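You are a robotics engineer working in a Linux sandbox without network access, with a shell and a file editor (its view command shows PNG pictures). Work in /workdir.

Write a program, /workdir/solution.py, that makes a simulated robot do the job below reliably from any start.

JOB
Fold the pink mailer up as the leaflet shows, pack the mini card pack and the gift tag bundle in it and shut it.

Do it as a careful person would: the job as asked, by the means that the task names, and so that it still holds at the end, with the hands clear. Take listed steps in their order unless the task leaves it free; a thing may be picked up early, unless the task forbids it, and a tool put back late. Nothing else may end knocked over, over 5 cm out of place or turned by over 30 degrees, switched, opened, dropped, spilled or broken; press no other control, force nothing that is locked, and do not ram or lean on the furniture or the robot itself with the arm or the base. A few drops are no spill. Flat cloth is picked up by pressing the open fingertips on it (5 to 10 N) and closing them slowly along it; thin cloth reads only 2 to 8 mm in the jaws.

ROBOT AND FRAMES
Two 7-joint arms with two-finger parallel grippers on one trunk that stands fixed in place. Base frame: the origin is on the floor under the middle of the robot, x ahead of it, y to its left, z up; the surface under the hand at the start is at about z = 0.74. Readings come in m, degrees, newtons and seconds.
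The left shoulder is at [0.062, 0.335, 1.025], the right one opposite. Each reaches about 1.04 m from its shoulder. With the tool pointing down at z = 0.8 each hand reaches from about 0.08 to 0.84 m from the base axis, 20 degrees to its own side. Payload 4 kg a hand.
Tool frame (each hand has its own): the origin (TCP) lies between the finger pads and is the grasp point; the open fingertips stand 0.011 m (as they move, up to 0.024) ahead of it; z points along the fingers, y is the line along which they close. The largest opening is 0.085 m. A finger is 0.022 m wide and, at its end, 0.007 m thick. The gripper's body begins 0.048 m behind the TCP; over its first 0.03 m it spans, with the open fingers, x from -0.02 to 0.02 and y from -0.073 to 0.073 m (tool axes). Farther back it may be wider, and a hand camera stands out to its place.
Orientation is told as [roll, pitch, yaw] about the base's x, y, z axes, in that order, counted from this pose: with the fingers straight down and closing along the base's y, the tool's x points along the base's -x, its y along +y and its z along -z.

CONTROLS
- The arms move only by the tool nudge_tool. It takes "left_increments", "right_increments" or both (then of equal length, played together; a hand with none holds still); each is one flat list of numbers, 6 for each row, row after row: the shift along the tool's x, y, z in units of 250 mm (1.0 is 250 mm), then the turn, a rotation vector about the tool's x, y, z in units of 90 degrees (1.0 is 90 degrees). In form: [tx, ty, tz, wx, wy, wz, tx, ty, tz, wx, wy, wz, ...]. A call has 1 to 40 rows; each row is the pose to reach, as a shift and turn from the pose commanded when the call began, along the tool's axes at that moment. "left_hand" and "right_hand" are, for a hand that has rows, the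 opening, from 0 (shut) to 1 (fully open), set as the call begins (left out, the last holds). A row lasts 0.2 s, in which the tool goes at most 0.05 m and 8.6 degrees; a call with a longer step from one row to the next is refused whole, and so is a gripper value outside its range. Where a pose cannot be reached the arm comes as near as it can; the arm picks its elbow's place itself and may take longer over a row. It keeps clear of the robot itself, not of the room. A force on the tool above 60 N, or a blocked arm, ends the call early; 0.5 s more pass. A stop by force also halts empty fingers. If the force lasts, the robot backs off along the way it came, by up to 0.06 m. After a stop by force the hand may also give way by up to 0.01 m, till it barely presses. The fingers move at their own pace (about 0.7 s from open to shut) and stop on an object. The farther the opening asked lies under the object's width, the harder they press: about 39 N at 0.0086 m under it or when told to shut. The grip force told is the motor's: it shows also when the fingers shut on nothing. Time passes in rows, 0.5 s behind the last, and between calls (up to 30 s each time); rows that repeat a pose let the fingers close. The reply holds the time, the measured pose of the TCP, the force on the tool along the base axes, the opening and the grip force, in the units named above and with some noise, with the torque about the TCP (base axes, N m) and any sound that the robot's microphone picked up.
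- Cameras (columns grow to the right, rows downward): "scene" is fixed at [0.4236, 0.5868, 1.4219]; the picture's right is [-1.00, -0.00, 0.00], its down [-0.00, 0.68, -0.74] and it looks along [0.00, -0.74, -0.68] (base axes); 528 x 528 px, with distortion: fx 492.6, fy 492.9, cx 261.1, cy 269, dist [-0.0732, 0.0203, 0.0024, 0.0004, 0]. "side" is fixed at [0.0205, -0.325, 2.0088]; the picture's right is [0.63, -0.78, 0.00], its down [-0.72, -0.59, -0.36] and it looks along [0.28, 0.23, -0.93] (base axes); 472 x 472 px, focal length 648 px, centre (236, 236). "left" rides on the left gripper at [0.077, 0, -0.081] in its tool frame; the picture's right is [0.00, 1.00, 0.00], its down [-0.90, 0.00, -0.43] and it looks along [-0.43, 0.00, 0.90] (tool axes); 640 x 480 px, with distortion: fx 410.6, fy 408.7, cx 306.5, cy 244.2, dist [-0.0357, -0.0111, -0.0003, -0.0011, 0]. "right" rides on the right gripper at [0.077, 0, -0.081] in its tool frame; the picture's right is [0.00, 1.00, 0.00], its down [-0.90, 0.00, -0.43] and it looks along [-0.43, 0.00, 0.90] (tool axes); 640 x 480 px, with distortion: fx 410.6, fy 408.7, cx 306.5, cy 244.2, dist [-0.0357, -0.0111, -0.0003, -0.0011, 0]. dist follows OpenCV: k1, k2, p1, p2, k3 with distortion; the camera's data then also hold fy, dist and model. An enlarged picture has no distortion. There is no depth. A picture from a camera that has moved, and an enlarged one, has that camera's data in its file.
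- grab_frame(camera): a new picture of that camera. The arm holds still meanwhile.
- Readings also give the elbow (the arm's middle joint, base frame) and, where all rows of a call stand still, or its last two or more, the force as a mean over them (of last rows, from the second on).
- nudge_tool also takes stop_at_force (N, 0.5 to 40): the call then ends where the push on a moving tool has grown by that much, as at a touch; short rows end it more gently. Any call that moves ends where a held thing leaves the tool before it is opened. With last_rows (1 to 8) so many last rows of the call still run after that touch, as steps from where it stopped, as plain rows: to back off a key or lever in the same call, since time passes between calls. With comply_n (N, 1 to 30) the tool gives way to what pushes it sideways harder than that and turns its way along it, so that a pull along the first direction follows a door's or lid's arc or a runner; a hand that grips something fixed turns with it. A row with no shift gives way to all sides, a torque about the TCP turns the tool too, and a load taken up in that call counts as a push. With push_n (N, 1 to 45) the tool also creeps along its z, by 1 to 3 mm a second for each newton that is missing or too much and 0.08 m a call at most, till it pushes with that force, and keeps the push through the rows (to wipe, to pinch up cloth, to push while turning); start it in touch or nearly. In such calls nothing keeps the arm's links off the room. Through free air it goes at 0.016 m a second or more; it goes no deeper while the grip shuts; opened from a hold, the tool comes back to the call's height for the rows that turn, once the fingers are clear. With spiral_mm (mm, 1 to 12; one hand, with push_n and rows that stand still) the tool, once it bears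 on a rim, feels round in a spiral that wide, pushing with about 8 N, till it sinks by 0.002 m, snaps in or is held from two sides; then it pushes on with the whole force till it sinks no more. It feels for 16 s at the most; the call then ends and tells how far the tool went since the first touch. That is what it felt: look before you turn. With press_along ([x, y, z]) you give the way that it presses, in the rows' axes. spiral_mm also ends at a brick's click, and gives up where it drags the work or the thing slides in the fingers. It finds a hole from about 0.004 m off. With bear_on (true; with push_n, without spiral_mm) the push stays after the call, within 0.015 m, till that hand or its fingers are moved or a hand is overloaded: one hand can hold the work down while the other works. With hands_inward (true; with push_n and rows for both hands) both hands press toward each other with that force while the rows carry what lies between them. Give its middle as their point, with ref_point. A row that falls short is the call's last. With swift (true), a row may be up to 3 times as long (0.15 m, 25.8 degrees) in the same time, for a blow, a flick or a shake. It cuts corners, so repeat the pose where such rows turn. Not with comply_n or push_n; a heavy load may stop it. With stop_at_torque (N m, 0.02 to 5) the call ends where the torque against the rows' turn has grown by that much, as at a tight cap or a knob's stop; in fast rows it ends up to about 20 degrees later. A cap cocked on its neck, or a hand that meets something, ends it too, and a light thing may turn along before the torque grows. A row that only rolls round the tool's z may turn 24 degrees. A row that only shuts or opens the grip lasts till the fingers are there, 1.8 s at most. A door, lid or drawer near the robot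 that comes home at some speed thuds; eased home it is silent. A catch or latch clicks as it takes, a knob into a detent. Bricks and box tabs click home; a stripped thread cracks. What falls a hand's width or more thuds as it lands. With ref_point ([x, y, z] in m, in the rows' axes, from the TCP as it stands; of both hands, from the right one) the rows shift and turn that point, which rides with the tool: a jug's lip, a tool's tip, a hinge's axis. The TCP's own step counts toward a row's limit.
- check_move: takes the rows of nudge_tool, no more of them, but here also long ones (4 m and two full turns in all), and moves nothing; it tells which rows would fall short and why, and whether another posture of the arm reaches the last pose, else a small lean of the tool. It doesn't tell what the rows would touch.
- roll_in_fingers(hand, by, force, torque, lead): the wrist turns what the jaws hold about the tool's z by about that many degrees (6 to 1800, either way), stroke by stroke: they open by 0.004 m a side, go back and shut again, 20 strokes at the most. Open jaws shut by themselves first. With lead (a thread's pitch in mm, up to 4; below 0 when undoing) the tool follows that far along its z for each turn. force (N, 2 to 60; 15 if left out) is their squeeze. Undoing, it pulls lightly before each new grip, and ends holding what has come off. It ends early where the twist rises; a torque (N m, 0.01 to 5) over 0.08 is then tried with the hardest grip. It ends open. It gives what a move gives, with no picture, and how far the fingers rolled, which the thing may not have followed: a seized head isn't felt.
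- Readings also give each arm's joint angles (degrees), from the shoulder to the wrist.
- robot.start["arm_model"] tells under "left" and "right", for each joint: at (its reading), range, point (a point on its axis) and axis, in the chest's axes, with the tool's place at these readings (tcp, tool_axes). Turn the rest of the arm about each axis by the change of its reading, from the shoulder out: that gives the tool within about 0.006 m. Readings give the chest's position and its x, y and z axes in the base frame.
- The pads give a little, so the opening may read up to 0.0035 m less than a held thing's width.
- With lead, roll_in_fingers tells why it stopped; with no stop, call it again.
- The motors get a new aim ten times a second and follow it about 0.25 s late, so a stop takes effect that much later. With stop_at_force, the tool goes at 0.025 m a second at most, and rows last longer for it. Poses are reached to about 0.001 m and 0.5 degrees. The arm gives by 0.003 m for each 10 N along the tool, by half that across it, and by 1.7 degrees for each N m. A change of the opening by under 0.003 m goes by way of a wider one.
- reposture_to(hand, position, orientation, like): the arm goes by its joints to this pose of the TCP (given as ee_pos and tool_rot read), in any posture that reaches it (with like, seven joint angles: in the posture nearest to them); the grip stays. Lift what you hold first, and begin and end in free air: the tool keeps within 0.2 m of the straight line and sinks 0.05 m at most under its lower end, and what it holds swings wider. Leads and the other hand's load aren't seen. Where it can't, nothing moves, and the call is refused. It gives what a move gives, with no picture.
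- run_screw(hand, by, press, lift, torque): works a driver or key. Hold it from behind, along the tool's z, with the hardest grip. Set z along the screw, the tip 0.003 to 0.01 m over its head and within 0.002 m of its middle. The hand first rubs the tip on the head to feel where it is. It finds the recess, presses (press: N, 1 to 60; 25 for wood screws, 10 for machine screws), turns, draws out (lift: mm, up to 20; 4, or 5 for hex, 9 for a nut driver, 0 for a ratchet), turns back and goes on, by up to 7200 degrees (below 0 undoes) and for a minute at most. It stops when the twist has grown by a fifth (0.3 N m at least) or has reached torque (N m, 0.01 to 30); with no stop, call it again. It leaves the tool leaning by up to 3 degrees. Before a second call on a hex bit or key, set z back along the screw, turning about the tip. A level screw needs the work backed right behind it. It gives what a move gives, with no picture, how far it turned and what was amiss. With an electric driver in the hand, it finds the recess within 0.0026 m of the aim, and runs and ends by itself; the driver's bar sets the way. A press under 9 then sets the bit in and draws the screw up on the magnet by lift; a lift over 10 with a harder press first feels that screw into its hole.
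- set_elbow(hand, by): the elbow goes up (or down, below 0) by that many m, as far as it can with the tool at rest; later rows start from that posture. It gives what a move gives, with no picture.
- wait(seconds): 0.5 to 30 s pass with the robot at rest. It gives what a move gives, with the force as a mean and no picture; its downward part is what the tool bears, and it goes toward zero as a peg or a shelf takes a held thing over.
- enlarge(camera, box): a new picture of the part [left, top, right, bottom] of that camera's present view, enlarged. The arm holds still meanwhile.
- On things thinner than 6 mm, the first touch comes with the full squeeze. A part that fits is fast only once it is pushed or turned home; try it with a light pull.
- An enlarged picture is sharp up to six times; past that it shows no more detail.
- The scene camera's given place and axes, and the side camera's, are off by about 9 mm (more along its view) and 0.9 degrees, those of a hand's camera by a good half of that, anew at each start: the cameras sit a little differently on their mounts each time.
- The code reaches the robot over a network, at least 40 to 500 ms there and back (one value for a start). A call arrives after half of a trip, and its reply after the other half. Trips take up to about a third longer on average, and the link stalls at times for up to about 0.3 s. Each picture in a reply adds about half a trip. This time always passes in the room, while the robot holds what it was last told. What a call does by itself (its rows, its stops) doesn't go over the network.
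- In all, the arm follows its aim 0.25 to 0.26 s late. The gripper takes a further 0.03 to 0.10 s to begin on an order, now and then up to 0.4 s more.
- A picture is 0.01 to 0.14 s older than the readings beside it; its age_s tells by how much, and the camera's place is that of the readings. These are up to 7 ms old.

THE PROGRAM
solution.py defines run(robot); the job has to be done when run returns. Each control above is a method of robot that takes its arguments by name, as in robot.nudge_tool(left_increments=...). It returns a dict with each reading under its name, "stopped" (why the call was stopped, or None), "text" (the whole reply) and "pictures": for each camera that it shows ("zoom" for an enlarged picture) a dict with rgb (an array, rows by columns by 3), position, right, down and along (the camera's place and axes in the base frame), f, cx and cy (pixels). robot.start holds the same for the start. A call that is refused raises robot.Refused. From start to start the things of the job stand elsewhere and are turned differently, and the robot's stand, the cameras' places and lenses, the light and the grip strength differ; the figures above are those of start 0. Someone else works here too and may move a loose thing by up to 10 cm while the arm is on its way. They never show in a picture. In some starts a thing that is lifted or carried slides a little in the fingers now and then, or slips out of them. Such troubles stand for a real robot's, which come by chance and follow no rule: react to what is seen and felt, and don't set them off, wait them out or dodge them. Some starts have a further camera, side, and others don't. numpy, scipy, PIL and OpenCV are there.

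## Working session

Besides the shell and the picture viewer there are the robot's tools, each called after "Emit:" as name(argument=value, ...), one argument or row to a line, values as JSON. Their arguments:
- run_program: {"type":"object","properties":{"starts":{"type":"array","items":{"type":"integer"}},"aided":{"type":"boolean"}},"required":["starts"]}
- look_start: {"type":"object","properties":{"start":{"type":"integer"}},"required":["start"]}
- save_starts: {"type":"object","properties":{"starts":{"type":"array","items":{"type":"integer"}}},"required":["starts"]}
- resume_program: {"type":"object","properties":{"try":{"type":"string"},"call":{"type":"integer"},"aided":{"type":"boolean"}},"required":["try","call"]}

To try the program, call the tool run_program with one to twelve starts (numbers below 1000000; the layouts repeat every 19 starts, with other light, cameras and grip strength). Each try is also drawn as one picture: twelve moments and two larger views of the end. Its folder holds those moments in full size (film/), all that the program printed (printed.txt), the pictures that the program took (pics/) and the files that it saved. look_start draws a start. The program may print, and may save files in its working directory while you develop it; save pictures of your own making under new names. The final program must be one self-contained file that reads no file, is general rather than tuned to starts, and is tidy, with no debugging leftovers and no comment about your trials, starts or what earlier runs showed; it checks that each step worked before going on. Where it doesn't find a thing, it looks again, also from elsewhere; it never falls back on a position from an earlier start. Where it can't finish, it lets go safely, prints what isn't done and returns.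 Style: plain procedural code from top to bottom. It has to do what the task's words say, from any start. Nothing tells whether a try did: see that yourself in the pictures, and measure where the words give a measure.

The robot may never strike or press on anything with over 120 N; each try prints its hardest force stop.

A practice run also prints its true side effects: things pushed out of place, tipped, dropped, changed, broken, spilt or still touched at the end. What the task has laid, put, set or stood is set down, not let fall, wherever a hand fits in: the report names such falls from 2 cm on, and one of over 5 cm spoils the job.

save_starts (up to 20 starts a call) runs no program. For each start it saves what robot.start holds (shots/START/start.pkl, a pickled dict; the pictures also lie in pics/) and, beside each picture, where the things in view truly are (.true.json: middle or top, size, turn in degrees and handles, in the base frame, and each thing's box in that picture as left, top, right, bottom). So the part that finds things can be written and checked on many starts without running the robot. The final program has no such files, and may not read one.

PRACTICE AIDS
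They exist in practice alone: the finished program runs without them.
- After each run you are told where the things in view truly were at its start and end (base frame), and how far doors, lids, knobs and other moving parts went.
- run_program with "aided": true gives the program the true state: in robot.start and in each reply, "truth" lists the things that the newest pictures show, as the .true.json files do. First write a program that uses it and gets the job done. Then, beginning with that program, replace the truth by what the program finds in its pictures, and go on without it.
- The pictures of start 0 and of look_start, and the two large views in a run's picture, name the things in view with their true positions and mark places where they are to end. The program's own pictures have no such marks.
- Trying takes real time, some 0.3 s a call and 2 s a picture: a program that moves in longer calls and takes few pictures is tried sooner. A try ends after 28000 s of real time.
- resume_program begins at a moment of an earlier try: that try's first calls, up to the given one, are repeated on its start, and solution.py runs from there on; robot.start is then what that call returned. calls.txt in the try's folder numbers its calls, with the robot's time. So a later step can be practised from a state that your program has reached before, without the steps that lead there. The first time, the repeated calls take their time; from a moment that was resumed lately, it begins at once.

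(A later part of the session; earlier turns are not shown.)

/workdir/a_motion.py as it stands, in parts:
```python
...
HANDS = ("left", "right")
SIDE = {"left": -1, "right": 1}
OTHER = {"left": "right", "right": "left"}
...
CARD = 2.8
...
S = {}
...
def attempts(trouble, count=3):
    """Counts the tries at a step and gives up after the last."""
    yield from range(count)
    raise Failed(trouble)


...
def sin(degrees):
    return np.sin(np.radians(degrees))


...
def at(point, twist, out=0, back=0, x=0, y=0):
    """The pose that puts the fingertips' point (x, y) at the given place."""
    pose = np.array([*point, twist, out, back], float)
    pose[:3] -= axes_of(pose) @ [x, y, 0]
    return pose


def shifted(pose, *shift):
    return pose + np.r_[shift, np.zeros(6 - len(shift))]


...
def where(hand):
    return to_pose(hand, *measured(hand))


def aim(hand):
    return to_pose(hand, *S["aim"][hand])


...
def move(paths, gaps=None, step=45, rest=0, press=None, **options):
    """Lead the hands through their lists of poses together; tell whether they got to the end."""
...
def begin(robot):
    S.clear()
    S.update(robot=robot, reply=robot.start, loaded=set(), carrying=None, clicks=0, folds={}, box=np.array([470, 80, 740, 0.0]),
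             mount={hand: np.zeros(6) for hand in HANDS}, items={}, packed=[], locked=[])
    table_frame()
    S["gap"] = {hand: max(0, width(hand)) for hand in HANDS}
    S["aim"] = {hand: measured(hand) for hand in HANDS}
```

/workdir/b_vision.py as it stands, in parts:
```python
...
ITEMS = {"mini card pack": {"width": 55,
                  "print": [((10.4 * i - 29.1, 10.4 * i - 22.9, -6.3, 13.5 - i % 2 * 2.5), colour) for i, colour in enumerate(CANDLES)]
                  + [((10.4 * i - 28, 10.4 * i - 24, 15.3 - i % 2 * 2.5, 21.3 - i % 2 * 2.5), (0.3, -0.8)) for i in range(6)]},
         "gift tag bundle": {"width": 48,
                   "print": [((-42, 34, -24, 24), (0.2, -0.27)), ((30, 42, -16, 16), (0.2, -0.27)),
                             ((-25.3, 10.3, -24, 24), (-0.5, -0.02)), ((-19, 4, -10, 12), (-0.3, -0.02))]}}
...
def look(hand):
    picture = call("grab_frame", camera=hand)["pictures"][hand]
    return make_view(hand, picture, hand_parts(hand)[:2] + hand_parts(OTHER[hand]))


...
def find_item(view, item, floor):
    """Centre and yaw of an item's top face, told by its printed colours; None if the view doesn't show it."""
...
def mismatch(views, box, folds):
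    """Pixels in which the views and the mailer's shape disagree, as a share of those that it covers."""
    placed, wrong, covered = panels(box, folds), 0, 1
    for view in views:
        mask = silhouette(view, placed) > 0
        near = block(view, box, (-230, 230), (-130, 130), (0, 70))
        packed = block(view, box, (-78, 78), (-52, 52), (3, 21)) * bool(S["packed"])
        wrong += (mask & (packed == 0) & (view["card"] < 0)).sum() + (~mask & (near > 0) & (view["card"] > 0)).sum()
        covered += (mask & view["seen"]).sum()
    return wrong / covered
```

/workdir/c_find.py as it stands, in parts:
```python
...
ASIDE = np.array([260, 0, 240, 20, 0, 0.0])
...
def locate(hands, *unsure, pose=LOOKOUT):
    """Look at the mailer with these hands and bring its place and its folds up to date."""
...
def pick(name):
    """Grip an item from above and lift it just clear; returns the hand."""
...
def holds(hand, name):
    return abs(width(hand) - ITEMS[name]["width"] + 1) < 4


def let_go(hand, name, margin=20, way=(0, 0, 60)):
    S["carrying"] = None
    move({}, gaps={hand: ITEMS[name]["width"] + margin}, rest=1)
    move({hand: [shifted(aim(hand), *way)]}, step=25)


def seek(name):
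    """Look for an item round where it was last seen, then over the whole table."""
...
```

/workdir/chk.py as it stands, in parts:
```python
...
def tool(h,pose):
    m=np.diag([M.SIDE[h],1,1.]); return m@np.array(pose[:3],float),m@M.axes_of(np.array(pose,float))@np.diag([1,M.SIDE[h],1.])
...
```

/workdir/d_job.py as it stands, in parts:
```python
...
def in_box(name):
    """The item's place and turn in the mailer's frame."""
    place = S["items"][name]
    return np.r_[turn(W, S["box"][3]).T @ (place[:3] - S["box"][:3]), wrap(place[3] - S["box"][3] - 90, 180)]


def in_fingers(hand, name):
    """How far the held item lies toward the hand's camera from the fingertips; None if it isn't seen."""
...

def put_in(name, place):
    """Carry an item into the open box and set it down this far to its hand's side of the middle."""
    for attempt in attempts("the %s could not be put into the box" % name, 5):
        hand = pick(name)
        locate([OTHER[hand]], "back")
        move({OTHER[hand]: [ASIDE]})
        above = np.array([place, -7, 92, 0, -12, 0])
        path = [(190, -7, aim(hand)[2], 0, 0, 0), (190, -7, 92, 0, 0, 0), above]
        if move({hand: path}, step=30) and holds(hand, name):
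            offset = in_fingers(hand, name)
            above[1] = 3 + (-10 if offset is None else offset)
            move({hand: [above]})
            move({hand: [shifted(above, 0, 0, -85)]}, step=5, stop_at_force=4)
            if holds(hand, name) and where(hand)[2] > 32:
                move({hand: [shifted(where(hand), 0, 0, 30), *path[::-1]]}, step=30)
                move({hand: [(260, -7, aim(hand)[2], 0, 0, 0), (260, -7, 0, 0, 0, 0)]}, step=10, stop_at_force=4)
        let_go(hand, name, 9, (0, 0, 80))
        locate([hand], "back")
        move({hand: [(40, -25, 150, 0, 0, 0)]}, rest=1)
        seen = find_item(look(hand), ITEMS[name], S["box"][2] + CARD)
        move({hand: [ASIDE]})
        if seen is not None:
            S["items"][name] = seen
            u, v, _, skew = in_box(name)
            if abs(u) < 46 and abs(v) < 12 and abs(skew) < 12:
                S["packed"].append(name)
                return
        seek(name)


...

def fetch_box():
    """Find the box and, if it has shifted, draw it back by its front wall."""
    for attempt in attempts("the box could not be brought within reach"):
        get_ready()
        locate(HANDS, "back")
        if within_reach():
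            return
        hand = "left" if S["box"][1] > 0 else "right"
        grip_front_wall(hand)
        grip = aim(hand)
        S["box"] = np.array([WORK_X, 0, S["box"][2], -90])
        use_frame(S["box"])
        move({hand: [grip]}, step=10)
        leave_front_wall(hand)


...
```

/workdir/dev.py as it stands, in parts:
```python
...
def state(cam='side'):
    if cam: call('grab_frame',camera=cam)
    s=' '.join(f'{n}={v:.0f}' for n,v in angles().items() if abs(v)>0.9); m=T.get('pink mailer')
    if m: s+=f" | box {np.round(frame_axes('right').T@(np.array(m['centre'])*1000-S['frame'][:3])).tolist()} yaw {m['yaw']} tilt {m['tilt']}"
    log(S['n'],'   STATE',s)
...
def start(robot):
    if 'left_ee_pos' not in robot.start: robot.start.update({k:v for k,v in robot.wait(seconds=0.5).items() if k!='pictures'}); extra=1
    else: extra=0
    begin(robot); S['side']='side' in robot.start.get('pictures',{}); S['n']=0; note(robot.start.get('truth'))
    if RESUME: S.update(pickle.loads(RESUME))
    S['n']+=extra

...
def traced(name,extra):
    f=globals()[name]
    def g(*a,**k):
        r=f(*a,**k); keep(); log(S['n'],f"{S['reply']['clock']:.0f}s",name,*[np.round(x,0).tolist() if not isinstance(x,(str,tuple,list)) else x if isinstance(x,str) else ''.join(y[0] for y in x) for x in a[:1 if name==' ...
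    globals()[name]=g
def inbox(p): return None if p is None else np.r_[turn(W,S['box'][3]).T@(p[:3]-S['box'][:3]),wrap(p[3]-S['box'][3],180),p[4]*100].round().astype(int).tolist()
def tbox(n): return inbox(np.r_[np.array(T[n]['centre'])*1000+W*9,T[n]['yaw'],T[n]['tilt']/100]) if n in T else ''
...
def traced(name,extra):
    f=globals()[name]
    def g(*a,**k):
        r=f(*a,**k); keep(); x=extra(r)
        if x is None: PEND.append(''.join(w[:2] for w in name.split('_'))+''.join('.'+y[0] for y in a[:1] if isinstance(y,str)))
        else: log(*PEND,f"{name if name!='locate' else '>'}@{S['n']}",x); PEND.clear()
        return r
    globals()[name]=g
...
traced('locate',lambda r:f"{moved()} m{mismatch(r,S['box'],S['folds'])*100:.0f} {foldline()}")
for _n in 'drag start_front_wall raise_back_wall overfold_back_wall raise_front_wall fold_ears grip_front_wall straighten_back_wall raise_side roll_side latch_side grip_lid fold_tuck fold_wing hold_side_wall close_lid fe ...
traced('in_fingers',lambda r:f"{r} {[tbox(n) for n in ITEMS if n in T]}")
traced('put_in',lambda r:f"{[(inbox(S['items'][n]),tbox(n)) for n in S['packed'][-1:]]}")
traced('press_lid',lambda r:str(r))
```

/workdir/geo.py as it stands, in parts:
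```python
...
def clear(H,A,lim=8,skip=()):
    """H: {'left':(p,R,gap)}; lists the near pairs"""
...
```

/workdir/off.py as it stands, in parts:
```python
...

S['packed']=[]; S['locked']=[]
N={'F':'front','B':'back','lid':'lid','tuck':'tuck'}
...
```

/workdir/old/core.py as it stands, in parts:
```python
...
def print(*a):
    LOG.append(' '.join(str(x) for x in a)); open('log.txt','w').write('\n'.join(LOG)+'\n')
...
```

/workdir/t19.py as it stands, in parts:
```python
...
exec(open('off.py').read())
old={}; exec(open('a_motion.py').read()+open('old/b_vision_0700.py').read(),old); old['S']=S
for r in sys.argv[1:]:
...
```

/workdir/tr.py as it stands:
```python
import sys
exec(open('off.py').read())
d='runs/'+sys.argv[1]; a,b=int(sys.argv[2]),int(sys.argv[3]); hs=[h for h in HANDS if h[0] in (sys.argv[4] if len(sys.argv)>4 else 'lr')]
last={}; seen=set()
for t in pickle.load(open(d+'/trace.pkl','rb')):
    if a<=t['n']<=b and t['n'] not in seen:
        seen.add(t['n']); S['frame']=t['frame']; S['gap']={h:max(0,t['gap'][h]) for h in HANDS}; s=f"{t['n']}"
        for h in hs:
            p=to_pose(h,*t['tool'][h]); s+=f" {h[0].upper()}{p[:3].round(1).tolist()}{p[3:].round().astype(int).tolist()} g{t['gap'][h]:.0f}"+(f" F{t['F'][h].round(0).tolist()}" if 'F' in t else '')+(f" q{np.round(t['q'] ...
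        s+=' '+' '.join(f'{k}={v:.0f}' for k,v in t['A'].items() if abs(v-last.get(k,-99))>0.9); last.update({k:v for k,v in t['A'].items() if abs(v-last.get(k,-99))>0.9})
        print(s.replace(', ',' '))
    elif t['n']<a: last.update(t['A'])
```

```bash
cd /workdir && python3 - <<'E'
s=open('d_job.py').read()
a=s.index('def put_in'); b=s.index('def fetch_box')
s=s[:a]+'''def lower_in(hand, name):
    """Lower the held item till it touches; tell whether it is still held and on the box's floor."""
    move({hand: [np.r_[aim(hand)[:2], 7, aim(hand)[3:]]]}, step=5, stop_at_force=4)
    return holds(hand, name) and where(hand)[2] < 32


def carry_in(hand, name, place):
    """Bring the held item low to the box's side, lift it over the wall and set it down inside."""
    beside = np.array([170, -7, aim(hand)[2], 0, 0, 0])
    if not (move({hand: [beside]}, step=30) and holds(hand, name)):
        return False
    offset = in_fingers(hand, name)
    beside[1] = 3 + (-10 if offset is None else offset)
    over_wall = np.array([165, beside[1], 92, 0, 0, 0])
    if not (move({hand: [over_wall, (place, beside[1], 92, 0, -12, 0)]}, step=30) and holds(hand, name)):
        return False
    if lower_in(hand, name):
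        return True
    if holds(hand, name):
        move({hand: [shifted(where(hand), 0, 0, 30), shifted(over_wall, 0, 0, 15), shifted(beside, 50, 0, 20)]}, step=30)
        lower_in(hand, name)
    return False


def reseat(hand, name):
    """Take hold of an item that fell into the box and set it down properly."""
    u, v, _, skew = in_box(name)
    grip = at((u * SIDE[hand], v, 14), -SIDE[hand] * skew, -12, 0, x=-10)
    move({hand: [shifted(grip, 0, 0, 130), shifted(grip, 0, 0, 60)]}, gaps={hand: ITEMS[name]["width"] + 11})
    if move({hand: [grip]}, step=5, stop_at_force=8):
        move({}, gaps={hand: ITEMS[name]["width"] - 8}, rest=2)
        S["carrying"] = hand
        move({hand: [shifted(grip, 0, 0, 14)]}, step=10)
        lower_in(hand, name)
    let_go(hand, name, 9, (0, 0, 80))


def lies_inside(hand, name):
    """Look into the box from above for an item that lies square in it."""
    locate([hand], "back")
    move({hand: [(40, -25, 150, 0, 0, 0)]}, rest=1)
    seen = find_item(look(hand), ITEMS[name], S["box"][2] + CARD)
    if seen is None:
        return False
    S["items"][name] = seen
    return np.all(np.abs(in_box(name)[[0, 1, 3]]) < [46, 12, 12])


def put_in(name, place):
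    """Put an item into the open box, this far to its hand's side of the middle."""
    for attempt in attempts("the %s could not be put into the box" % name, 6):
        hand = pick(name)
        locate([OTHER[hand]], "back")
        move({OTHER[hand]: [ASIDE]})
        set_down = carry_in(hand, name, place)
        let_go(hand, name, 9, (0, 0, 80))
        if not set_down and lies_inside(hand, name):
            reseat(hand, name)
        inside = lies_inside(hand, name)
        move({hand: [ASIDE]})
        if inside:
            return
        seek(name)


def pack():
    S["packing"] = True
    move({hand: [ASIDE] for hand in HANDS})
    put_in("mini card pack", 34)
    put_in("gift tag bundle", 38)


'''+s[b:]
open('d_job.py','w').write(s)
s=open('b_vision.py').read().replace('bool(S["packed"])','S["packing"]'); open('b_vision.py','w').write(s)
s=open('a_motion.py').read().replace('packed=[]','packing=False'); open('a_motion.py','w').write(s)
s=open('off.py').read().replace("S['packed']=[];","S['packing']=False;"); open('off.py','w').write(s)
s=open('dev.py').read()
s=s.replace("""traced('put_in',lambda r:f"{[(inbox(S['items'][n]),tbox(n)) for n in S['packed'][-1:]]}")""","""traced('lies_inside',lambda r:f"{r} {[(inbox(S['items'][n])[:4],tbox(n)) for n in ITEMS if n in T and abs(tbox(n)[0])<200]}")""")
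s=s.replace("fetch_box'","fetch_box reseat'")
open('dev.py','w').write(s)
E
cat > e.py <<'E'
def run(robot):
    start(robot); S['packing']=True; name='mini card pack'; hand='left'
    let_go(hand,name,9,(0,0,80)); lies_inside(hand,name); move({hand:[ASIDE]}); state('left')
E
./mk 054_start112 254
```

```text
/workdir/runs/054_start112
```

Emit:
resume_program(
  try="054_start112",
  call=254,
  aided=true,
)

```text
start 112: the program crashed; ended at 481 s after 8 calls; force stops 2, the hardest at 76 N; side effects: order cards was dropped, not set down; mini card pack was let fall 8 cm into its place; picture: runs/055_start112/film.png
truly, at the start (base frame, m): pink mailer middle [0.441, 0.1, 0.741], turned -145.0 degrees; mini card pack middle [0.451, 0.424, 0.749], turned -107.0 degrees; pink mailer inside top [0.443, 0.096, 0.743], turned -145.0 degrees; gift tag bundle middle [0.373, -0.347, 0.749], turned -68.0 degrees; pink mailer right lid wing middle [0.455, -0.093, 0.741], turned to 0.0 degrees (shut 90.0, open 0.0); pink mailer right back ear middle [0.399, -0.03, 0.741], turned to 0.0 degrees (shut 90.0, open 0.0); pink mailer left front ear middle [0.483, 0.229, 0.741], turned to -0.0 degrees (shut 90.0, open 0.0); pink mailer lid middle [0.535, -0.036, 0.741], turned to -0.0 degrees (shut 90.0, open 0.0); pink mailer left inner wall middle [0.591, 0.204, 0.741], turned to 0.0 degrees (shut 90.0, open 0.0); pink mailer tuck flap middle [0.58, -0.1, 0.741], turned to -0.0 degrees (shut 90.0, open 0.0); pink mailer back wall middle [0.489, 0.031, 0.741], turned to -0.0 degrees (shut 90.0, open 0.0); pink mailer left wall top middle [0.565, 0.186, 0.741], turned to 0.0 degrees (shut 90.0, open 0.0); pink mailer left outer wall middle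 [0.538, 0.167, 0.741], turned to -0.0 degrees (shut 90.0, open 0.0); pink mailer right outer wall middle [0.344, 0.032, 0.741], turned to -0.0 degrees (shut 90.0, open 0.0); pink mailer right wall top middle [0.317, 0.013, 0.741], turned to 0.0 degrees (shut 90.0, open 0.0); pink mailer right inner wall middle [0.29, -0.005, 0.741], turned to 0.0 degrees (shut 90.0, open 0.0)
truly, at the end (base frame, m): pink mailer middle [0.469, 0.012, 0.742], turned -88.0 degrees; mini card pack middle [0.478, 0.036, 0.752], turned -178.0 degrees; pink mailer inside top [0.473, 0.012, 0.743], turned -88.0 degrees; gift tag bundle middle [0.373, -0.347, 0.749], turned -68.0 degrees; pink mailer right inner wall middle [0.474, -0.171, 0.742], turned to 0.2 degrees (shut 90.0, open 0.0); pink mailer right wall top middle [0.473, -0.139, 0.742], turned to -0.1 degrees (shut 90.0, open 0.0); pink mailer right outer wall middle [0.472, -0.106, 0.742], turned to 0.0 degrees (shut 90.0, open 0.0); pink mailer right back ear middle [0.554, -0.094, 0.742], turned to 0.3 degrees (shut 90.0, open 0.0); pink mailer right front ear middle [0.39, -0.099, 0.742], turned to 0.2 degrees (shut 90.0, open 0.0); pink mailer left wall top middle [0.464, 0.162, 0.742], turned to -0.1 degrees (shut 90.0, open 0.0); pink mailer left inner wall middle [0.463, 0.195, 0.742], turned to 0.1 degrees (shut 90.0, open 0.0); pink mailer left outer wall middle [0.465, 0.13, 0.742], turned to 0.1 degrees (shut 90.0, open 0.0); pink mailer left back ear middle [0.548, 0.123, 0.742], turned to 0.2 degrees (shut 90.0, open 0.0); pink mailer left front ear middle [0.383, 0.118, 0.742], turned to 0.2 degrees (shut 90.0, open 0.0); pink mailer left lid wing middle [0.632, 0.115, 0.742], turned to 0.3 degrees (shut 90.0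, open 0.0); pink mailer right lid wing middle [0.638, -0.082, 0.742], turned to 0.3 degrees (shut 90.0, open 0.0)
truly, parts that move: pink mailer right lid wing turns from 90 (shut) to 0 (open) degrees: 0 at the start, 0 to 0.3 on the way, 0.3 at the end; pink mailer right back ear turns from 90 (shut) to 0 (open) degrees: 0 at the start, -0.1 to 0.3 on the way, 0.3 at the end; pink mailer left front ear turns from 90 (shut) to 0 (open) degrees: -0 at the start, -0 to 0.2 on the way, 0.2 at the end; pink mailer lid turns from 90 (shut) to 0 (open) degrees: -0 at the start, -0 to 0.4 on the way, 0 at the end; pink mailer left inner wall turns from 90 (shut) to 0 (open) degrees: 0 at the start, 0 to 0.4 on the way, 0.1 at the end; pink mailer tuck flap turns from 90 (shut) to 0 (open) degrees: -0 at the start, -0 to 0.3 on the way, 0.2 at the end; pink mailer back wall turns from 90 (shut) to 0 (open) degrees: -0 at the start, -0 to 5.6 on the way, -0 at the end; pink mailer left wall top turns from 90 (shut) to 0 (open) degrees: 0 at the start, -0.3 to 0.3 on the way, -0.1 at the end
Traceback (most recent call last):
  File "solution.py", line 1417, in run
    let_go(hand,name,9,(0,0,80)); lies_inside(hand,name); move({hand:[ASIDE]}); state('left')
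                                  ~~~~~~~~~~~^^^^^^^^^^^
  File "solution.py", line 1396, in g
    r=f(*a,**k); keep(); x=extra(r)
  File "solution.py", line 1175, in lies_inside
    locate([hand], "back")
    ~~~~~~^^^^^^^^^^^^^^^^
  File "solution.py", line 1396, in g
    r=f(*a,**k); keep(); x=extra(r)
  File "solution.py", line 561, in locate
    raise Failed("the mailer was lost from sight")
<run_path>.Failed: the mailer was lost from sight
```

```bash
cd /workdir && ls runs | tail -3 && cat runs/055_start112/log.txt; head -c 600 runs/055_start112/printed.txt; echo; diff <(sed -n 1,254p runs/054_start112/calls.txt) <(sed -n 1,254p runs/055_start112/calls.txt) | head -8; cat runs/054_start112/log.txt | cut -c1-700
```

```text
054_start110
054_start112
055_start112
Traceback (most recent call last):
  File "solution.py", line 1417, in run
    let_go(hand,name,9,(0,0,80)); lies_inside(hand,name); move({hand:[ASIDE]}); state('left')
                                  ~~~~~~~~~~~^^^^^^^^^^^
  File "solution.py", line 1396, in g
    r=f(*a,**k); keep(); x=extra(r)
  File "solution.py", line 1175, in lies_inside
    locate([hand], "back")
    ~~~~
4,9c4,9
< 4 6.2 s grab_frame
< 5 6.6 s grab_frame
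< 6 8.3 s nudge_tool
< 7 8.6 s grab_frame
< 8 8.9 s grab_frame
< 9 15.2 s reposture_to
---
survey@8 box[442 103 -145] err[0.8 3.5 -0.0] foot 706 [[453 429 -108] [376 -347 -68]] | dr dr dr square_up@31 box[413 1 -91] err[1.4 -2.0 0.5] | calibrate@58 box[412 3 -92] | >@61 box[412 3 -92] m1 | square_up@61 box[412 3 -92] | stfrwa >@75 m1 F=11 | rabawa >@92 box[403 14 -89] m1 B=45 | ovbawa >@107 m3 F=14 B=89 Lbe=-16 Rbe=-16 | dr >@114 box[468 1 -89] m2 B=85 | rafrwa >@125 m5 F=91 lid=-3/1 Lfe=-13/-28 Rfe=-28 | foea.r >@132 m3 F=81 B=69 lid=1 Rbe=89 Lfe=-16/-28 Rfe=90 | grfrwa.r >@139 m2 F=88 Lfe=-28 | foea.l stbawa >@149 m4 B=88 Lbe=88 Lfe=88 | rasi.l >@160 m3 Li=24 |  ! 169 ['heard: click click'] | rosi.l lasi.l >@179 m3 B=85 Li=88 Lo=90 | grfrwa.l >@184 m3 | rasi.r >@195 m3 Ri=27 |  cat: runs/055_start112/log.txt: No such file or directory
```

View /workdir/runs/055_start112/film.png

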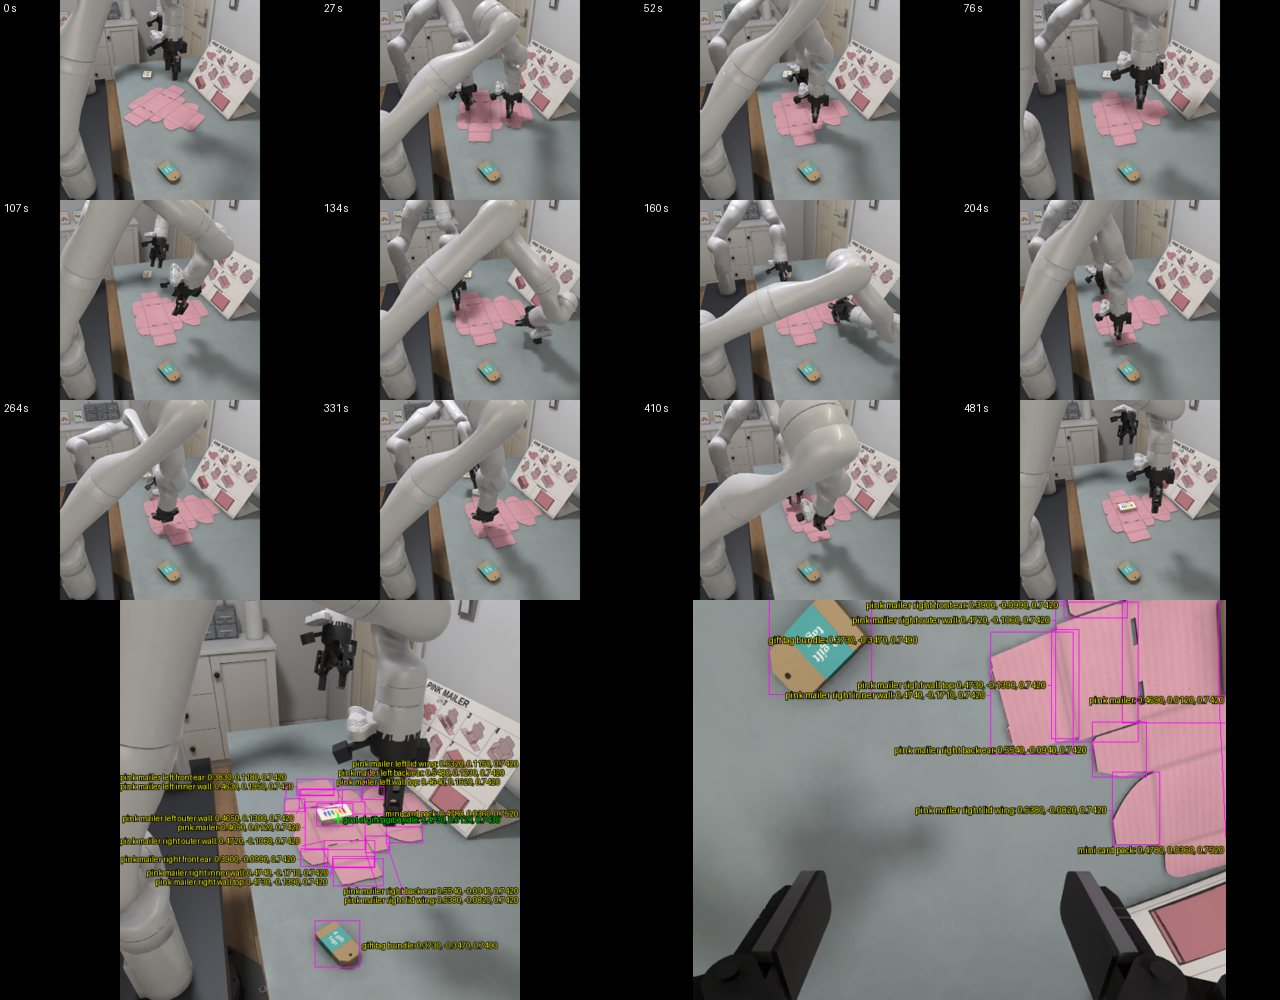

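```bash
cd /workdir && cat > e.py <<'E'
def run(robot):
    start(robot); S['packing']=True; name='mini card pack'; hand='left'; S['folds']={'back':0}; S['locked']=[]
    let_go(hand,name,9,(0,0,80))
    if lies_inside(hand,name): reseat(hand,name)
    lies_inside(hand,name); move({hand:[ASIDE]}); state('left')
E
./mk 054_start112 254
```

```text
/workdir/runs/054_start112
```

Emit:
resume_program(
  try="054_start112",
  call=254,
  aided=true,
)

```text
start 112: the program ran to its end; ended at 497 s after 19 calls; force stops 0; side effects: order cards was dropped, not set down; mini card pack was let fall 8 cm into its place; picture: runs/056_start112/film.png
truly, at the start (base frame, m): pink mailer middle [0.441, 0.1, 0.741], turned -145.0 degrees; mini card pack middle [0.451, 0.424, 0.749], turned -107.0 degrees; pink mailer inside top [0.443, 0.096, 0.743], turned -145.0 degrees; gift tag bundle middle [0.373, -0.347, 0.749], turned -68.0 degrees; pink mailer right lid wing middle [0.455, -0.093, 0.741], turned to 0.0 degrees (shut 90.0, open 0.0); pink mailer right back ear middle [0.399, -0.03, 0.741], turned to 0.0 degrees (shut 90.0, open 0.0); pink mailer left front ear middle [0.483, 0.229, 0.741], turned to -0.0 degrees (shut 90.0, open 0.0); pink mailer lid middle [0.535, -0.036, 0.741], turned to -0.0 degrees (shut 90.0, open 0.0); pink mailer left inner wall middle [0.591, 0.204, 0.741], turned to 0.0 degrees (shut 90.0, open 0.0); pink mailer tuck flap middle [0.58, -0.1, 0.741], turned to -0.0 degrees (shut 90.0, open 0.0); pink mailer back wall middle [0.489, 0.031, 0.741], turned to -0.0 degrees (shut 90.0, open 0.0); pink mailer left wall top middle [0.565, 0.186, 0.741], turned to 0.0 degrees (shut 90.0, open 0.0); pink mailer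 left outer wall middle [0.538, 0.167, 0.741], turned to -0.0 degrees (shut 90.0, open 0.0); pink mailer right outer wall middle [0.344, 0.032, 0.741], turned to -0.0 degrees (shut 90.0, open 0.0); pink mailer right wall top middle [0.317, 0.013, 0.741], turned to 0.0 degrees (shut 90.0, open 0.0); pink mailer right inner wall middle [0.29, -0.005, 0.741], turned to 0.0 degrees (shut 90.0, open 0.0)
truly, at the end (base frame, m): pink mailer middle [0.469, 0.012, 0.741], turned -88.0 degrees; mini card pack middle [0.478, 0.039, 0.752], turned -177.0 degrees; pink mailer inside top [0.473, 0.012, 0.743], turned -88.0 degrees; gift tag bundle middle [0.373, -0.347, 0.749], turned -68.0 degrees; pink mailer left inner wall middle [0.463, 0.195, 0.742], turned to 0.1 degrees (shut 90.0, open 0.0); pink mailer right inner wall middle [0.474, -0.171, 0.742], turned to 0.2 degrees (shut 90.0, open 0.0); pink mailer left wall top middle [0.464, 0.163, 0.742], turned to -0.1 degrees (shut 90.0, open 0.0); pink mailer right wall top middle [0.473, -0.139, 0.742], turned to -0.1 degrees (shut 90.0, open 0.0); pink mailer left outer wall middle [0.465, 0.13, 0.742], turned to 0.1 degrees (shut 90.0, open 0.0); pink mailer right outer wall middle [0.472, -0.106, 0.742], turned to 0.0 degrees (shut 90.0, open 0.0); pink mailer left front ear middle [0.383, 0.118, 0.742], turned to 0.2 degrees (shut 90.0, open 0.0); pink mailer left back ear middle [0.547, 0.123, 0.742], turned to 0.2 degrees (shut 90.0, open 0.0); pink mailer right back ear middle [0.554, -0.094, 0.742], turned to 0.3 degrees (shut 90.0, open 0.0); pink mailer right front ear middle [0.39, -0.099, 0.742], turned to 0.2 degrees (shut 90.0, open 0.0); pink mailer left lid wing middle [0.631, 0.115, 0.742], turned to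 0.3 degrees (shut 90.0, open 0.0); pink mailer right lid wing middle [0.638, -0.082, 0.742], turned to 0.3 degrees (shut 90.0, open 0.0)
truly, parts that move: pink mailer right lid wing turns from 90 (shut) to 0 (open) degrees: 0 at the start, 0 to 0.3 on the way, 0.3 at the end; pink mailer right back ear turns from 90 (shut) to 0 (open) degrees: 0 at the start, 0 to 0.3 on the way, 0.3 at the end; pink mailer left front ear turns from 90 (shut) to 0 (open) degrees: -0 at the start, -0 to 0.2 on the way, 0.2 at the end; pink mailer lid turns from 90 (shut) to 0 (open) degrees: -0 at the start, -0 to -0 on the way, 0 at the end; pink mailer left inner wall turns from 90 (shut) to 0 (open) degrees: 0 at the start, 0 to 0.1 on the way, 0.1 at the end; pink mailer tuck flap turns from 90 (shut) to 0 (open) degrees: -0 at the start, -0 to -0 on the way, -0 at the end; pink mailer back wall turns from 90 (shut) to 0 (open) degrees: -0 at the start, -0 to 0.1 on the way, -0 at the end; pink mailer left wall top turns from 90 (shut) to 0 (open) degrees: 0 at the start, -0.1 to 0 on the way, -0.1 at the end
```

```bash
cd /workdir && ./lg; python3 tr.py $(ls runs | tail -1) 255 280 l | cut -c1-80
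```

```text
07:56:11
runs/056_start112
>@258 box[469 12 -88] m1 | lies_inside@260 True [([-24 10 21 -89] [-23 9 21 -90 0])] | re.l >@269 m1 | lies_inside@271 True [([-27 11 21 -89] [-26 10 21 -89 0])] | 273  STATE | box [0.0 0.0 1.0] yaw -88.0 tilt 0
255 L[32.9 -3.7 92.7][0 -12 0] g64 F[-0.0 -0.0 0.0] F=1 B=0 lid=0 Lfe=0 Lbe=0 Lo
256 L[33.6 -2.9 172.6][0 -12 0] g64 F[-0.0 0.0 -0.0] 
257 L[174.3 37.5 185.9][12 22 14] g85 F[0.0 -0.0 0.0] Lw=0 Ri=0
258 L[174.3 37.5 185.9][12 22 14] g85 F[0.0 -0.0 0.0] 
259 L[37.4 -23.3 151.0][0 0 0] g85 F[-0.0 0.0 -2.0] 
260 L[37.4 -23.3 151.0][0 0 0] g85 F[-0.0 0.0 -2.0] 
261 L[22.9 3.3 75.5][1 -12 0] g66 F[-1.0 0.0 0.0] 
262 L[23.0 3.1 14.6][1 -12 0] g66 F[-1.0 -0.0 0.0] 
263 L[22.5 3.2 15.5][1 -12 0] g47 F[0.0 2.0 2.0] 
264 L[23.5 3.4 28.5][1 -12 0] g47 F[0.0 -0.0 -0.0] 
265 L[22.8 4.3 15.4][1 -12 0] g47 F[-0.0 0.0 2.0] 
266 L[23.8 2.8 15.0][1 -12 0] g64 F[-0.0 0.0 -0.0] 
267 L[21.4 3.8 93.9][1 -12 0] g64 F[0.0 -1.0 -0.0] 
268 L[175.0 36.3 184.2][12 22 14] g85 F[-0.0 -1.0 -1.0] 
269 L[175.0 36.3 184.2][12 22 14] g85 F[-0.0 -1.0 -1.0] 
270 L[40.2 -25.9 149.8][0 0 0] g85 F[-0.0 -0.0 -1.0] 
271 L[40.2 -25.9 149.8][0 0 0] g85 F[-0.0 -0.0 -1.0] 
272 L[258.6 -0.3 238.2][20 0 0] g85 F[1.0 0.0 -0.0] Rw=0
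273 L[258.6 -0.3 238.2][20 0 0] g85 F[1.0 0.0 -0.0] 
```

```bash
cd /workdir && sed -i 's/grip = at((u \* SIDE\[hand\], v, 14), -SIDE\[hand\] \* skew, -12, 0, x=-10)/grip = at((u * SIDE[hand], v, 11), -SIDE[hand] * skew, -5, 0, x=-10)/; s/move({hand: \[shifted(grip, 0, 0, 14)\]}, step=10)/move({hand: [shifted(grip, 0, 0, 25)]}, step=10)/' d_job.py && grep -n "skew, -5" d_job.py && ./mk 054_start112 254
```

```text
128:    grip = at((u * SIDE[hand], v, 11), -SIDE[hand] * skew, -5, 0, x=-10)
/workdir/runs/054_start112
```

Emit:
resume_program(
  try="054_start112",
  call=254,
  aided=true,
)

```text
start 112: the program ran to its end; ended at 499 s after 19 calls; force stops 0; side effects: none; picture: runs/057_start112/film.png
truly, at the start (base frame, m): pink mailer middle [0.441, 0.1, 0.741], turned -145.0 degrees; mini card pack middle [0.451, 0.424, 0.749], turned -107.0 degrees; pink mailer inside top [0.443, 0.096, 0.743], turned -145.0 degrees; gift tag bundle middle [0.373, -0.347, 0.749], turned -68.0 degrees; pink mailer right lid wing middle [0.455, -0.093, 0.741], turned to 0.0 degrees (shut 90.0, open 0.0); pink mailer right back ear middle [0.399, -0.03, 0.741], turned to 0.0 degrees (shut 90.0, open 0.0); pink mailer left front ear middle [0.483, 0.229, 0.741], turned to -0.0 degrees (shut 90.0, open 0.0); pink mailer lid middle [0.535, -0.036, 0.741], turned to -0.0 degrees (shut 90.0, open 0.0); pink mailer left inner wall middle [0.591, 0.204, 0.741], turned to 0.0 degrees (shut 90.0, open 0.0); pink mailer tuck flap middle [0.58, -0.1, 0.741], turned to -0.0 degrees (shut 90.0, open 0.0); pink mailer back wall middle [0.489, 0.031, 0.741], turned to -0.0 degrees (shut 90.0, open 0.0); pink mailer left wall top middle [0.565, 0.186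, 0.741], turned to 0.0 degrees (shut 90.0, open 0.0); pink mailer left outer wall middle [0.538, 0.167, 0.741], turned to -0.0 degrees (shut 90.0, open 0.0); pink mailer right outer wall middle [0.344, 0.032, 0.741], turned to -0.0 degrees (shut 90.0, open 0.0); pink mailer right wall top middle [0.317, 0.013, 0.741], turned to 0.0 degrees (shut 90.0, open 0.0); pink mailer right inner wall middle [0.29, -0.005, 0.741], turned to 0.0 degrees (shut 90.0, open 0.0)
truly, at the end (base frame, m): pink mailer middle [0.469, 0.011, 0.741], turned -88.0 degrees; mini card pack middle [0.477, 0.035, 0.752], turned -177.0 degrees; pink mailer inside top [0.473, 0.012, 0.743], turned -88.0 degrees; gift tag bundle middle [0.373, -0.347, 0.749], turned -68.0 degrees; pink mailer left inner wall middle [0.463, 0.195, 0.742], turned to 0.1 degrees (shut 90.0, open 0.0); pink mailer right inner wall middle [0.474, -0.172, 0.742], turned to 0.2 degrees (shut 90.0, open 0.0); pink mailer left wall top middle [0.464, 0.162, 0.742], turned to -0.1 degrees (shut 90.0, open 0.0); pink mailer right wall top middle [0.473, -0.139, 0.742], turned to -0.1 degrees (shut 90.0, open 0.0); pink mailer left outer wall middle [0.465, 0.129, 0.742], turned to 0.1 degrees (shut 90.0, open 0.0); pink mailer right outer wall middle [0.472, -0.106, 0.742], turned to 0.0 degrees (shut 90.0, open 0.0); pink mailer left front ear middle [0.383, 0.118, 0.742], turned to 0.2 degrees (shut 90.0, open 0.0); pink mailer left back ear middle [0.548, 0.123, 0.742], turned to 0.2 degrees (shut 90.0, open 0.0); pink mailer right back ear middle [0.554, -0.095, 0.742], turned to 0.3 degrees (shut 90.0, open 0.0); pink mailer right front ear middle [0.39, -0.1, 0.742], turned to 0.2 degrees (shut 90.0, open 0.0);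 pink mailer left lid wing middle [0.632, 0.115, 0.742], turned to 0.3 degrees (shut 90.0, open 0.0); pink mailer right lid wing middle [0.638, -0.082, 0.742], turned to 0.3 degrees (shut 90.0, open 0.0)
truly, parts that move: pink mailer right lid wing turns from 90 (shut) to 0 (open) degrees: 0 at the start, 0 to 0.3 on the way, 0.3 at the end; pink mailer right back ear turns from 90 (shut) to 0 (open) degrees: 0 at the start, 0 to 0.3 on the way, 0.3 at the end; pink mailer left front ear turns from 90 (shut) to 0 (open) degrees: -0 at the start, -0 to 0.2 on the way, 0.2 at the end; pink mailer lid turns from 90 (shut) to 0 (open) degrees: -0 at the start, -0 to -0 on the way, 0 at the end; pink mailer left inner wall turns from 90 (shut) to 0 (open) degrees: 0 at the start, 0 to 0.1 on the way, 0.1 at the end; pink mailer tuck flap turns from 90 (shut) to 0 (open) degrees: -0 at the start, -0 to -0 on the way, -0 at the end; pink mailer back wall turns from 90 (shut) to 0 (open) degrees: -0 at the start, -0 to -0 on the way, 0 at the end; pink mailer left wall top turns from 90 (shut) to 0 (open) degrees: 0 at the start, -0.1 to 0 on the way, -0.1 at the end
```

```bash
cd /workdir && ./lg; python3 tr.py $(ls runs | tail -1) 261 267 l | cut -c1-80
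```

```text
07:57:47
runs/057_start112
>@258 box[469 12 -88] m1 | lies_inside@260 True [([-24 10 21 -89] [-24 10 21 -90 0])] | re.l >@269 m1 | lies_inside@271 True [([-24 9 21 -89] [-23 8 21 -89 0])] | 273  STATE | box [1.0 -0.0 1.0] yaw -88.0 tilt 0
261 L[21.6 1.4 72.1][1 -5 0] g66 F[-1.0 0.0 0.0] 
262 L[23.3 2.2 11.0][1 -5 0] g66 F[-1.0 -1.0 0.0] 
263 L[23.6 2.6 13.2][1 -5 0] g55 F[0.0 1.0 0.0] 
264 L[23.5 3.2 38.1][1 -5 0] g55 F[-0.0 1.0 -1.0] 
265 L[23.5 2.4 11.3][1 -5 0] g55 F[1.0 1.0 1.0] 
266 L[23.8 2.3 9.4][1 -5 0] g64 F[-1.0 -1.0 0.0] 
267 L[21.8 1.7 89.4][1 -5 0] g64 F[0.0 -0.0 -0.0] 
```

```bash
cd /workdir && cat > t21.py <<'E'
from chk import *
A=dict(F=88,B=86,lid=1,Lo=90,Lt=90,Li=90,Ro=90,Rt=90,Ri=90,Lfe=90,Lbe=90,Rfe=90,Rbe=90)
for a,gap in((34,64),(34,66),(38,57),(38,59),(26,66),(42,66)):
  for out,w in((-5,11),(-7,13),(-9,13),(-12,17)):
    p=at((a,3,w),0,out,0,x=-10); H={'right':(*tool('right',p),gap)}
    print(a,gap,out,w,'inner/outer tip w %.1f %.1f'%(w+sin(out)*(gap/2),w-sin(out)*(gap/2)),clear(H,A,3))
E
python3 t21.py
```

```text
34 64 -5 11 inner/outer tip w 8.2 13.8 r:link-/Rt=-1.4 r:link-/Ri=-0.9 r:link-/Ro=-0.6 r:pad-/Ri=2.0
34 64 -7 13 inner/outer tip w 9.1 16.9 r:link-/Rt=-0.6 r:link-/Ri=-0.3 r:pad-/Ri=2.4
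34 64 -9 13 inner/outer tip w 8.0 18.0 r:link-/Rt=1.4 r:link-/Ri=1.8 r:pad-/Ri=2.9
34 64 -12 17 inner/outer tip w 10.3 23.7 
34 66 -5 11 inner/outer tip w 8.1 13.9 r:link-/Rt=-1.3 r:link-/Ri=-1.2 r:link-/Ro=-0.6 r:pad-/Ri=1.0
34 66 -7 13 inner/outer tip w 9.0 17.0 r:link-/Rt=-0.5 r:link-/Ri=-0.3 r:pad-/Ri=1.4 r:link-/Ro=2.6
34 66 -9 13 inner/outer tip w 7.8 18.2 r:link-/Rt=1.2 r:link-/Ri=1.3 r:pad-/Ri=1.9
34 66 -12 17 inner/outer tip w 10.1 23.9 r:pad-/Ri=2.7
38 57 -5 11 inner/outer tip w 8.5 13.5 r:link-/Ri=-1.1 r:link-/Rt=-1.1 r:link-/Ro=-0.9 r:pad-/Ri=1.5
38 57 -7 13 inner/outer tip w 9.5 16.5 r:link-/Rt=-1.1 r:link-/Ri=-0.8 r:pad-/Ri=1.9 r:link-/Ro=2.6
38 57 -9 13 inner/outer tip w 8.5 17.5 r:link-/Rt=0.6 r:link-/Ri=1.0 r:pad-/Ri=2.3
38 57 -12 17 inner/outer tip w 11.1 22.9 
38 59 -5 11 inner/outer tip w 8.4 13.6 r:link-/Ri=-1.3 r:link-/Rt=-1.2 r:link-/Ro=-0.9 r:pad-/Ri=0.5
38 59 -7 13 inner/outer tip w 9.4 16.6 r:link-/Rt=-0.9 r:link-/Ri=-0.8 r:pad-/Ri=0.9 r:link-/Ro=2.0
38 59 -9 13 inner/outer tip w 8.4 17.6 r:link-/Rt=0.6 r:link-/Ri=0.7 r:pad-/Ri=1.3
38 59 -12 17 inner/outer tip w 10.9 23.1 r:pad-/Ri=2.1
26 66 -5 11 inner/outer tip w 8.1 13.9 r:link-/Rt=-0.8 r:link-/Ri=-0.5
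26 66 -7 13 inner/outer tip w 9.0 17.0 
26 66 -9 13 inner/outer tip w 7.8 18.2 
26 66 -12 17 inner/outer tip w 10.1 23.9 
42 66 -5 11 inner/outer tip w 8.1 13.9 r:link-/Rt=-1.4 r:pad-/Ri=-1.4 r:pad-/Rfe=-1.4 r:link-/Ri=-0.7 r:link-/Ro=-0.5 r:pad-/Ro=-0.4 r:link-/Rfe=0.8 r:pad-/Rbe=1.9
42 66 -7 13 inner/outer tip w 9.0 17.0 r:pad-/Ri=-1.4 r:link-/Ri=-1.4 r:pad-/Rfe=-1.3 r:link-/Rt=-1.2 r:link-/Ro=-0.8 r:pad-/Ro=0.0 r:pad-/Rbe=2.2 r:pad-/Rt=2.8
42 66 -9 13 inner/outer tip w 7.8 18.2 r:link-/Rt=-1.4 r:pad-/Rfe=-1.3 r:pad-/Ri=-1.3 r:link-/Ri=-0.6 r:pad-/Ro=0.5 r:link-/Ro=0.8 r:pad-/Rt=1.4 r:pad-/Rbe=2.4
42 66 -12 17 inner/outer tip w 10.1 23.9 r:pad-/Ri=-1.3 r:pad-/Rfe=-1.2 r:pad-/Ro=1.3 r:pad-/Rt=1.8 r:link-/Rt=2.6 r:pad-/Rbe=2.9
```

```bash
cd /workdir && python3 - <<'E'
s=open('d_job.py').read()
a=s.index('def reseat'); b=s.index('def lies_inside')
s=s[:a]+'''def reseat(hand, name):
    """Take hold of an item that fell into the box and set it down properly."""
    u, v, _, skew = in_box(name)
    grip = at((u * SIDE[hand], v, 13), -SIDE[hand] * skew, -9, 0, x=-10)
    move({hand: [shifted(grip, 0, 0, 130), shifted(grip, 0, 0, 60)]}, gaps={hand: ITEMS[name]["width"] + 9})
    move({hand: [grip]}, step=5, stop_at_force=8)
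    if where(hand)[2] < 16:
        move({hand: [shifted(grip, 0, 0, -2.5)]}, gaps={hand: ITEMS[name]["width"] - 8}, rest=2)
        S["carrying"] = hand
        move({hand: [shifted(grip, 0, 0, 22)]}, step=10)
        lower_in(hand, name)
    let_go(hand, name, 9, (0, 0, 80))


'''+s[b:]
open('d_job.py','w').write(s)
E
cat > e.py <<'E'
def run(robot):
    start(robot); S['packing']=True; move({h:[ASIDE] for h in HANDS})
    for hand,name in zip(HANDS,ITEMS):
        if lies_inside(hand,name): reseat(hand,name)
        lies_inside(hand,name); move({hand:[ASIDE]})
E
./mk 051_start3 266
```

```text
/workdir/runs/051_start3
```

Emit:
resume_program(
  try="051_start3",
  call=266,
  aided=true,
)

```text
start 3: the program ran to its end; ended at 549 s after 30 calls; force stops 0; side effects: none; picture: runs/058_start3/film.png
truly, at the start (base frame, m): pink mailer middle [0.478, -0.097, 0.741], turned -58.0 degrees; mini card pack middle [0.358, 0.314, 0.749], turned -133.0 degrees; pink mailer inside top [0.482, -0.095, 0.743], turned -58.0 degrees; gift tag bundle middle [0.46, -0.333, 0.749], turned -111.0 degrees; pink mailer left lid wing middle [0.565, 0.076, 0.741], turned to 0.0 degrees (shut 90.0, open 0.0); pink mailer left back ear middle [0.489, 0.039, 0.741], turned to 0.0 degrees (shut 90.0, open 0.0); pink mailer lid middle [0.618, -0.008, 0.741], turned to -0.0 degrees (shut 90.0, open 0.0); pink mailer back wall middle [0.549, -0.052, 0.741], turned to -0.0 degrees (shut 90.0, open 0.0); pink mailer left outer wall middle [0.415, 0.003, 0.741], turned to -0.0 degrees (shut 90.0, open 0.0); pink mailer left wall top middle [0.397, 0.031, 0.741], turned to 0.0 degrees (shut 90.0, open 0.0); pink mailer left inner wall middle [0.38, 0.058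, 0.741], turned to 0.0 degrees (shut 90.0, open 0.0); pink mailer tuck flap middle [0.684, 0.034, 0.741], turned to -0.0 degrees (shut 90.0, open 0.0); pink mailer right front ear middle [0.467, -0.232, 0.741], turned to -0.0 degrees (shut 90.0, open 0.0); pink mailer right outer wall middle [0.542, -0.196, 0.741], turned to -0.0 degrees (shut 90.0, open 0.0); pink mailer right wall top middle [0.559, -0.224, 0.741], turned to 0.0 degrees (shut 90.0, open 0.0); pink mailer right inner wall middle [0.577, -0.251, 0.741], turned to 0.0 degrees (shut 90.0, open 0.0)
truly, at the end (base frame, m): pink mailer middle [0.448, -0.001, 0.741], turned -89.0 degrees; mini card pack middle [0.451, 0.038, 0.752], turned -179.0 degrees; pink mailer inside top [0.452, -0.001, 0.743], turned -89.0 degrees; gift tag bundle middle [0.448, -0.037, 0.752], turned 1.0 degrees; pink mailer left lid wing middle [0.509, 0.099, 0.853], turned to 1.3 degrees (shut 90.0, open 0.0); pink mailer right lid wing middle [0.512, -0.098, 0.853], turned to 2.7 degrees (shut 90.0, open 0.0); pink mailer left wall top middle [0.446, 0.085, 0.8], turned to 90.7 degrees (shut 90.0, open 0.0); pink mailer right wall top middle [0.449, -0.086, 0.8], turned to 93.2 degrees (shut 90.0, open 0.0); pink mailer tuck flap middle [0.518, 0.0, 0.93], turned to 0.0 degrees (shut 90.0, open 0.0); pink mailer left outer wall middle [0.446, 0.088, 0.771], turned to 89.5 degrees (shut 90.0, open 0.0); pink mailer right outer wall middle [0.449, -0.089, 0.771], turned to 89.5 degrees (shut 90.0, open 0.0); pink mailer left back ear middle [0.479, 0.085, 0.772], turned to 89.4 degrees (shut 90.0, open 0.0); pink mailer left front ear middle [0.414, 0.084, 0.771], turned to 89.4 degrees (shut 90.0, open 0.0); pink mailer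 left inner wall middle [0.446, 0.081, 0.771], turned to 88.6 degrees (shut 90.0, open 0.0); pink mailer right front ear middle [0.417, -0.086, 0.771], turned to 89.4 degrees (shut 90.0, open 0.0); pink mailer right back ear middle [0.482, -0.085, 0.772], turned to 89.4 degrees (shut 90.0, open 0.0)
truly, parts that move: pink mailer left lid wing turns from 90 (shut) to 0 (open) degrees: 0 at the start, 0 to 1.3 on the way, 1.3 at the end; pink mailer left back ear turns from 90 (shut) to 0 (open) degrees: 0 at the start, 0 to 89.4 on the way, 89.4 at the end; pink mailer lid turns from 90 (shut) to 0 (open) degrees: -0 at the start, -0 to 0.5 on the way, 0.5 at the end; pink mailer back wall turns from 90 (shut) to 0 (open) degrees: -0 at the start, -0 to 84.7 on the way, 84.7 at the end; pink mailer left outer wall turns from 90 (shut) to 0 (open) degrees: -0 at the start, -0 to 89.5 on the way, 89.5 at the end; pink mailer left wall top turns from 90 (shut) to 0 (open) degrees: 0 at the start, 0 to 90.7 on the way, 90.7 at the end; pink mailer left inner wall turns from 90 (shut) to 0 (open) degrees: 0 at the start, 0 to 88.7 on the way, 88.6 at the end; pink mailer tuck flap turns from 90 (shut) to 0 (open) degrees: -0 at the start, -0 to -0 on the way, 0 at the end
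```

```bash
cd /workdir && ./lg; python3 tr.py $(ls runs | tail -1) 272 279 l | cut -c1-80;  python3 tr.py $(ls runs | tail -1) 288 295 r | cut -c1-80
```

```text
08:00:18
runs/058_start3
>@269 m4 F=87 B=86 Li=88 Lo=89 Ri=88 Ro=90 | lies_inside@271 True [([-39 4 21 -90] [-38 4 21 90 0]) ([34 0 21 90] [38 0 21 90 0])] | re.l >@277 m4 | lies_inside@279 True [([-40 4 21 -90] [-38 4 21 -90 0]) ([34 0 21 -90] [38 0 21 -90 0])] | >@282 box[447 1 -89] err[-1.3 1.8 -0.2] m4 | lies_inside@284 True [([-39 4 21 -90] [-37 5 21 -90 0]) ([38 -1 21 -89] [39 1 21 -90 0])] | re.r >@293 box[447 1 -89] err[-1.0 1.6 -0.2] m4 | lies_inside@295 True [([-39 4 21 -90] [-37 5 21 -90 0]) ([37 -1 21 -90] [38 1 21 -90 0])]
272 L[40.2 -6.1 74.5][1 -9 0] g64 F[0.0 -0.0 1.0] 
273 L[38.8 -6.5 47.2][1 -9 0] g65 F[0.0 -1.0 1.0] 
274 L[38.8 -6.5 47.2][1 -9 0] g65 F[1.0 -0.0 1.0] 
275 L[38.4 -7.2 126.0][1 -9 0] g64 F[1.0 -0.0 0.0] 
276 L[176.0 35.7 185.0][12 22 14] g85 F[-0.0 -0.0 -0.0] 
277 L[176.0 35.7 185.0][12 22 14] g85 F[-0.0 -0.0 -0.0] 
278 L[39.8 -23.8 149.6][0 0 0] g85 F[1.0 1.0 -0.0] 
279 L[39.8 -23.8 149.6][0 0 0] g85 F[1.0 1.0 -0.0] 
288 R[38.6 -11.7 37.3][-1 -9 1] g49 F[-1.0 0.0 -0.0] 
289 R[38.4 -11.7 12.9][-1 -9 1] g49 F[0.0 -0.0 1.0] 
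290 R[38.9 -12.2 11.3][-1 -9 1] g57 F[0.0 -0.0 -0.0] 
291 R[39.3 -12.3 92.1][-1 -9 0] g57 F[1.0 -0.0 0.0] 
292 R[176.5 36.4 184.9][12 22 14] g85 F[-0.0 -0.0 0.0] 
293 R[176.5 36.4 184.9][12 22 14] g85 F[-0.0 -0.0 0.0] 
294 R[40.6 -25.6 151.2][0 0 0] g85 F[-0.0 0.0 -0.0] 
295 R[40.6 -25.6 151.2][0 0 0] g85 F[-0.0 0.0 -0.0] 
```

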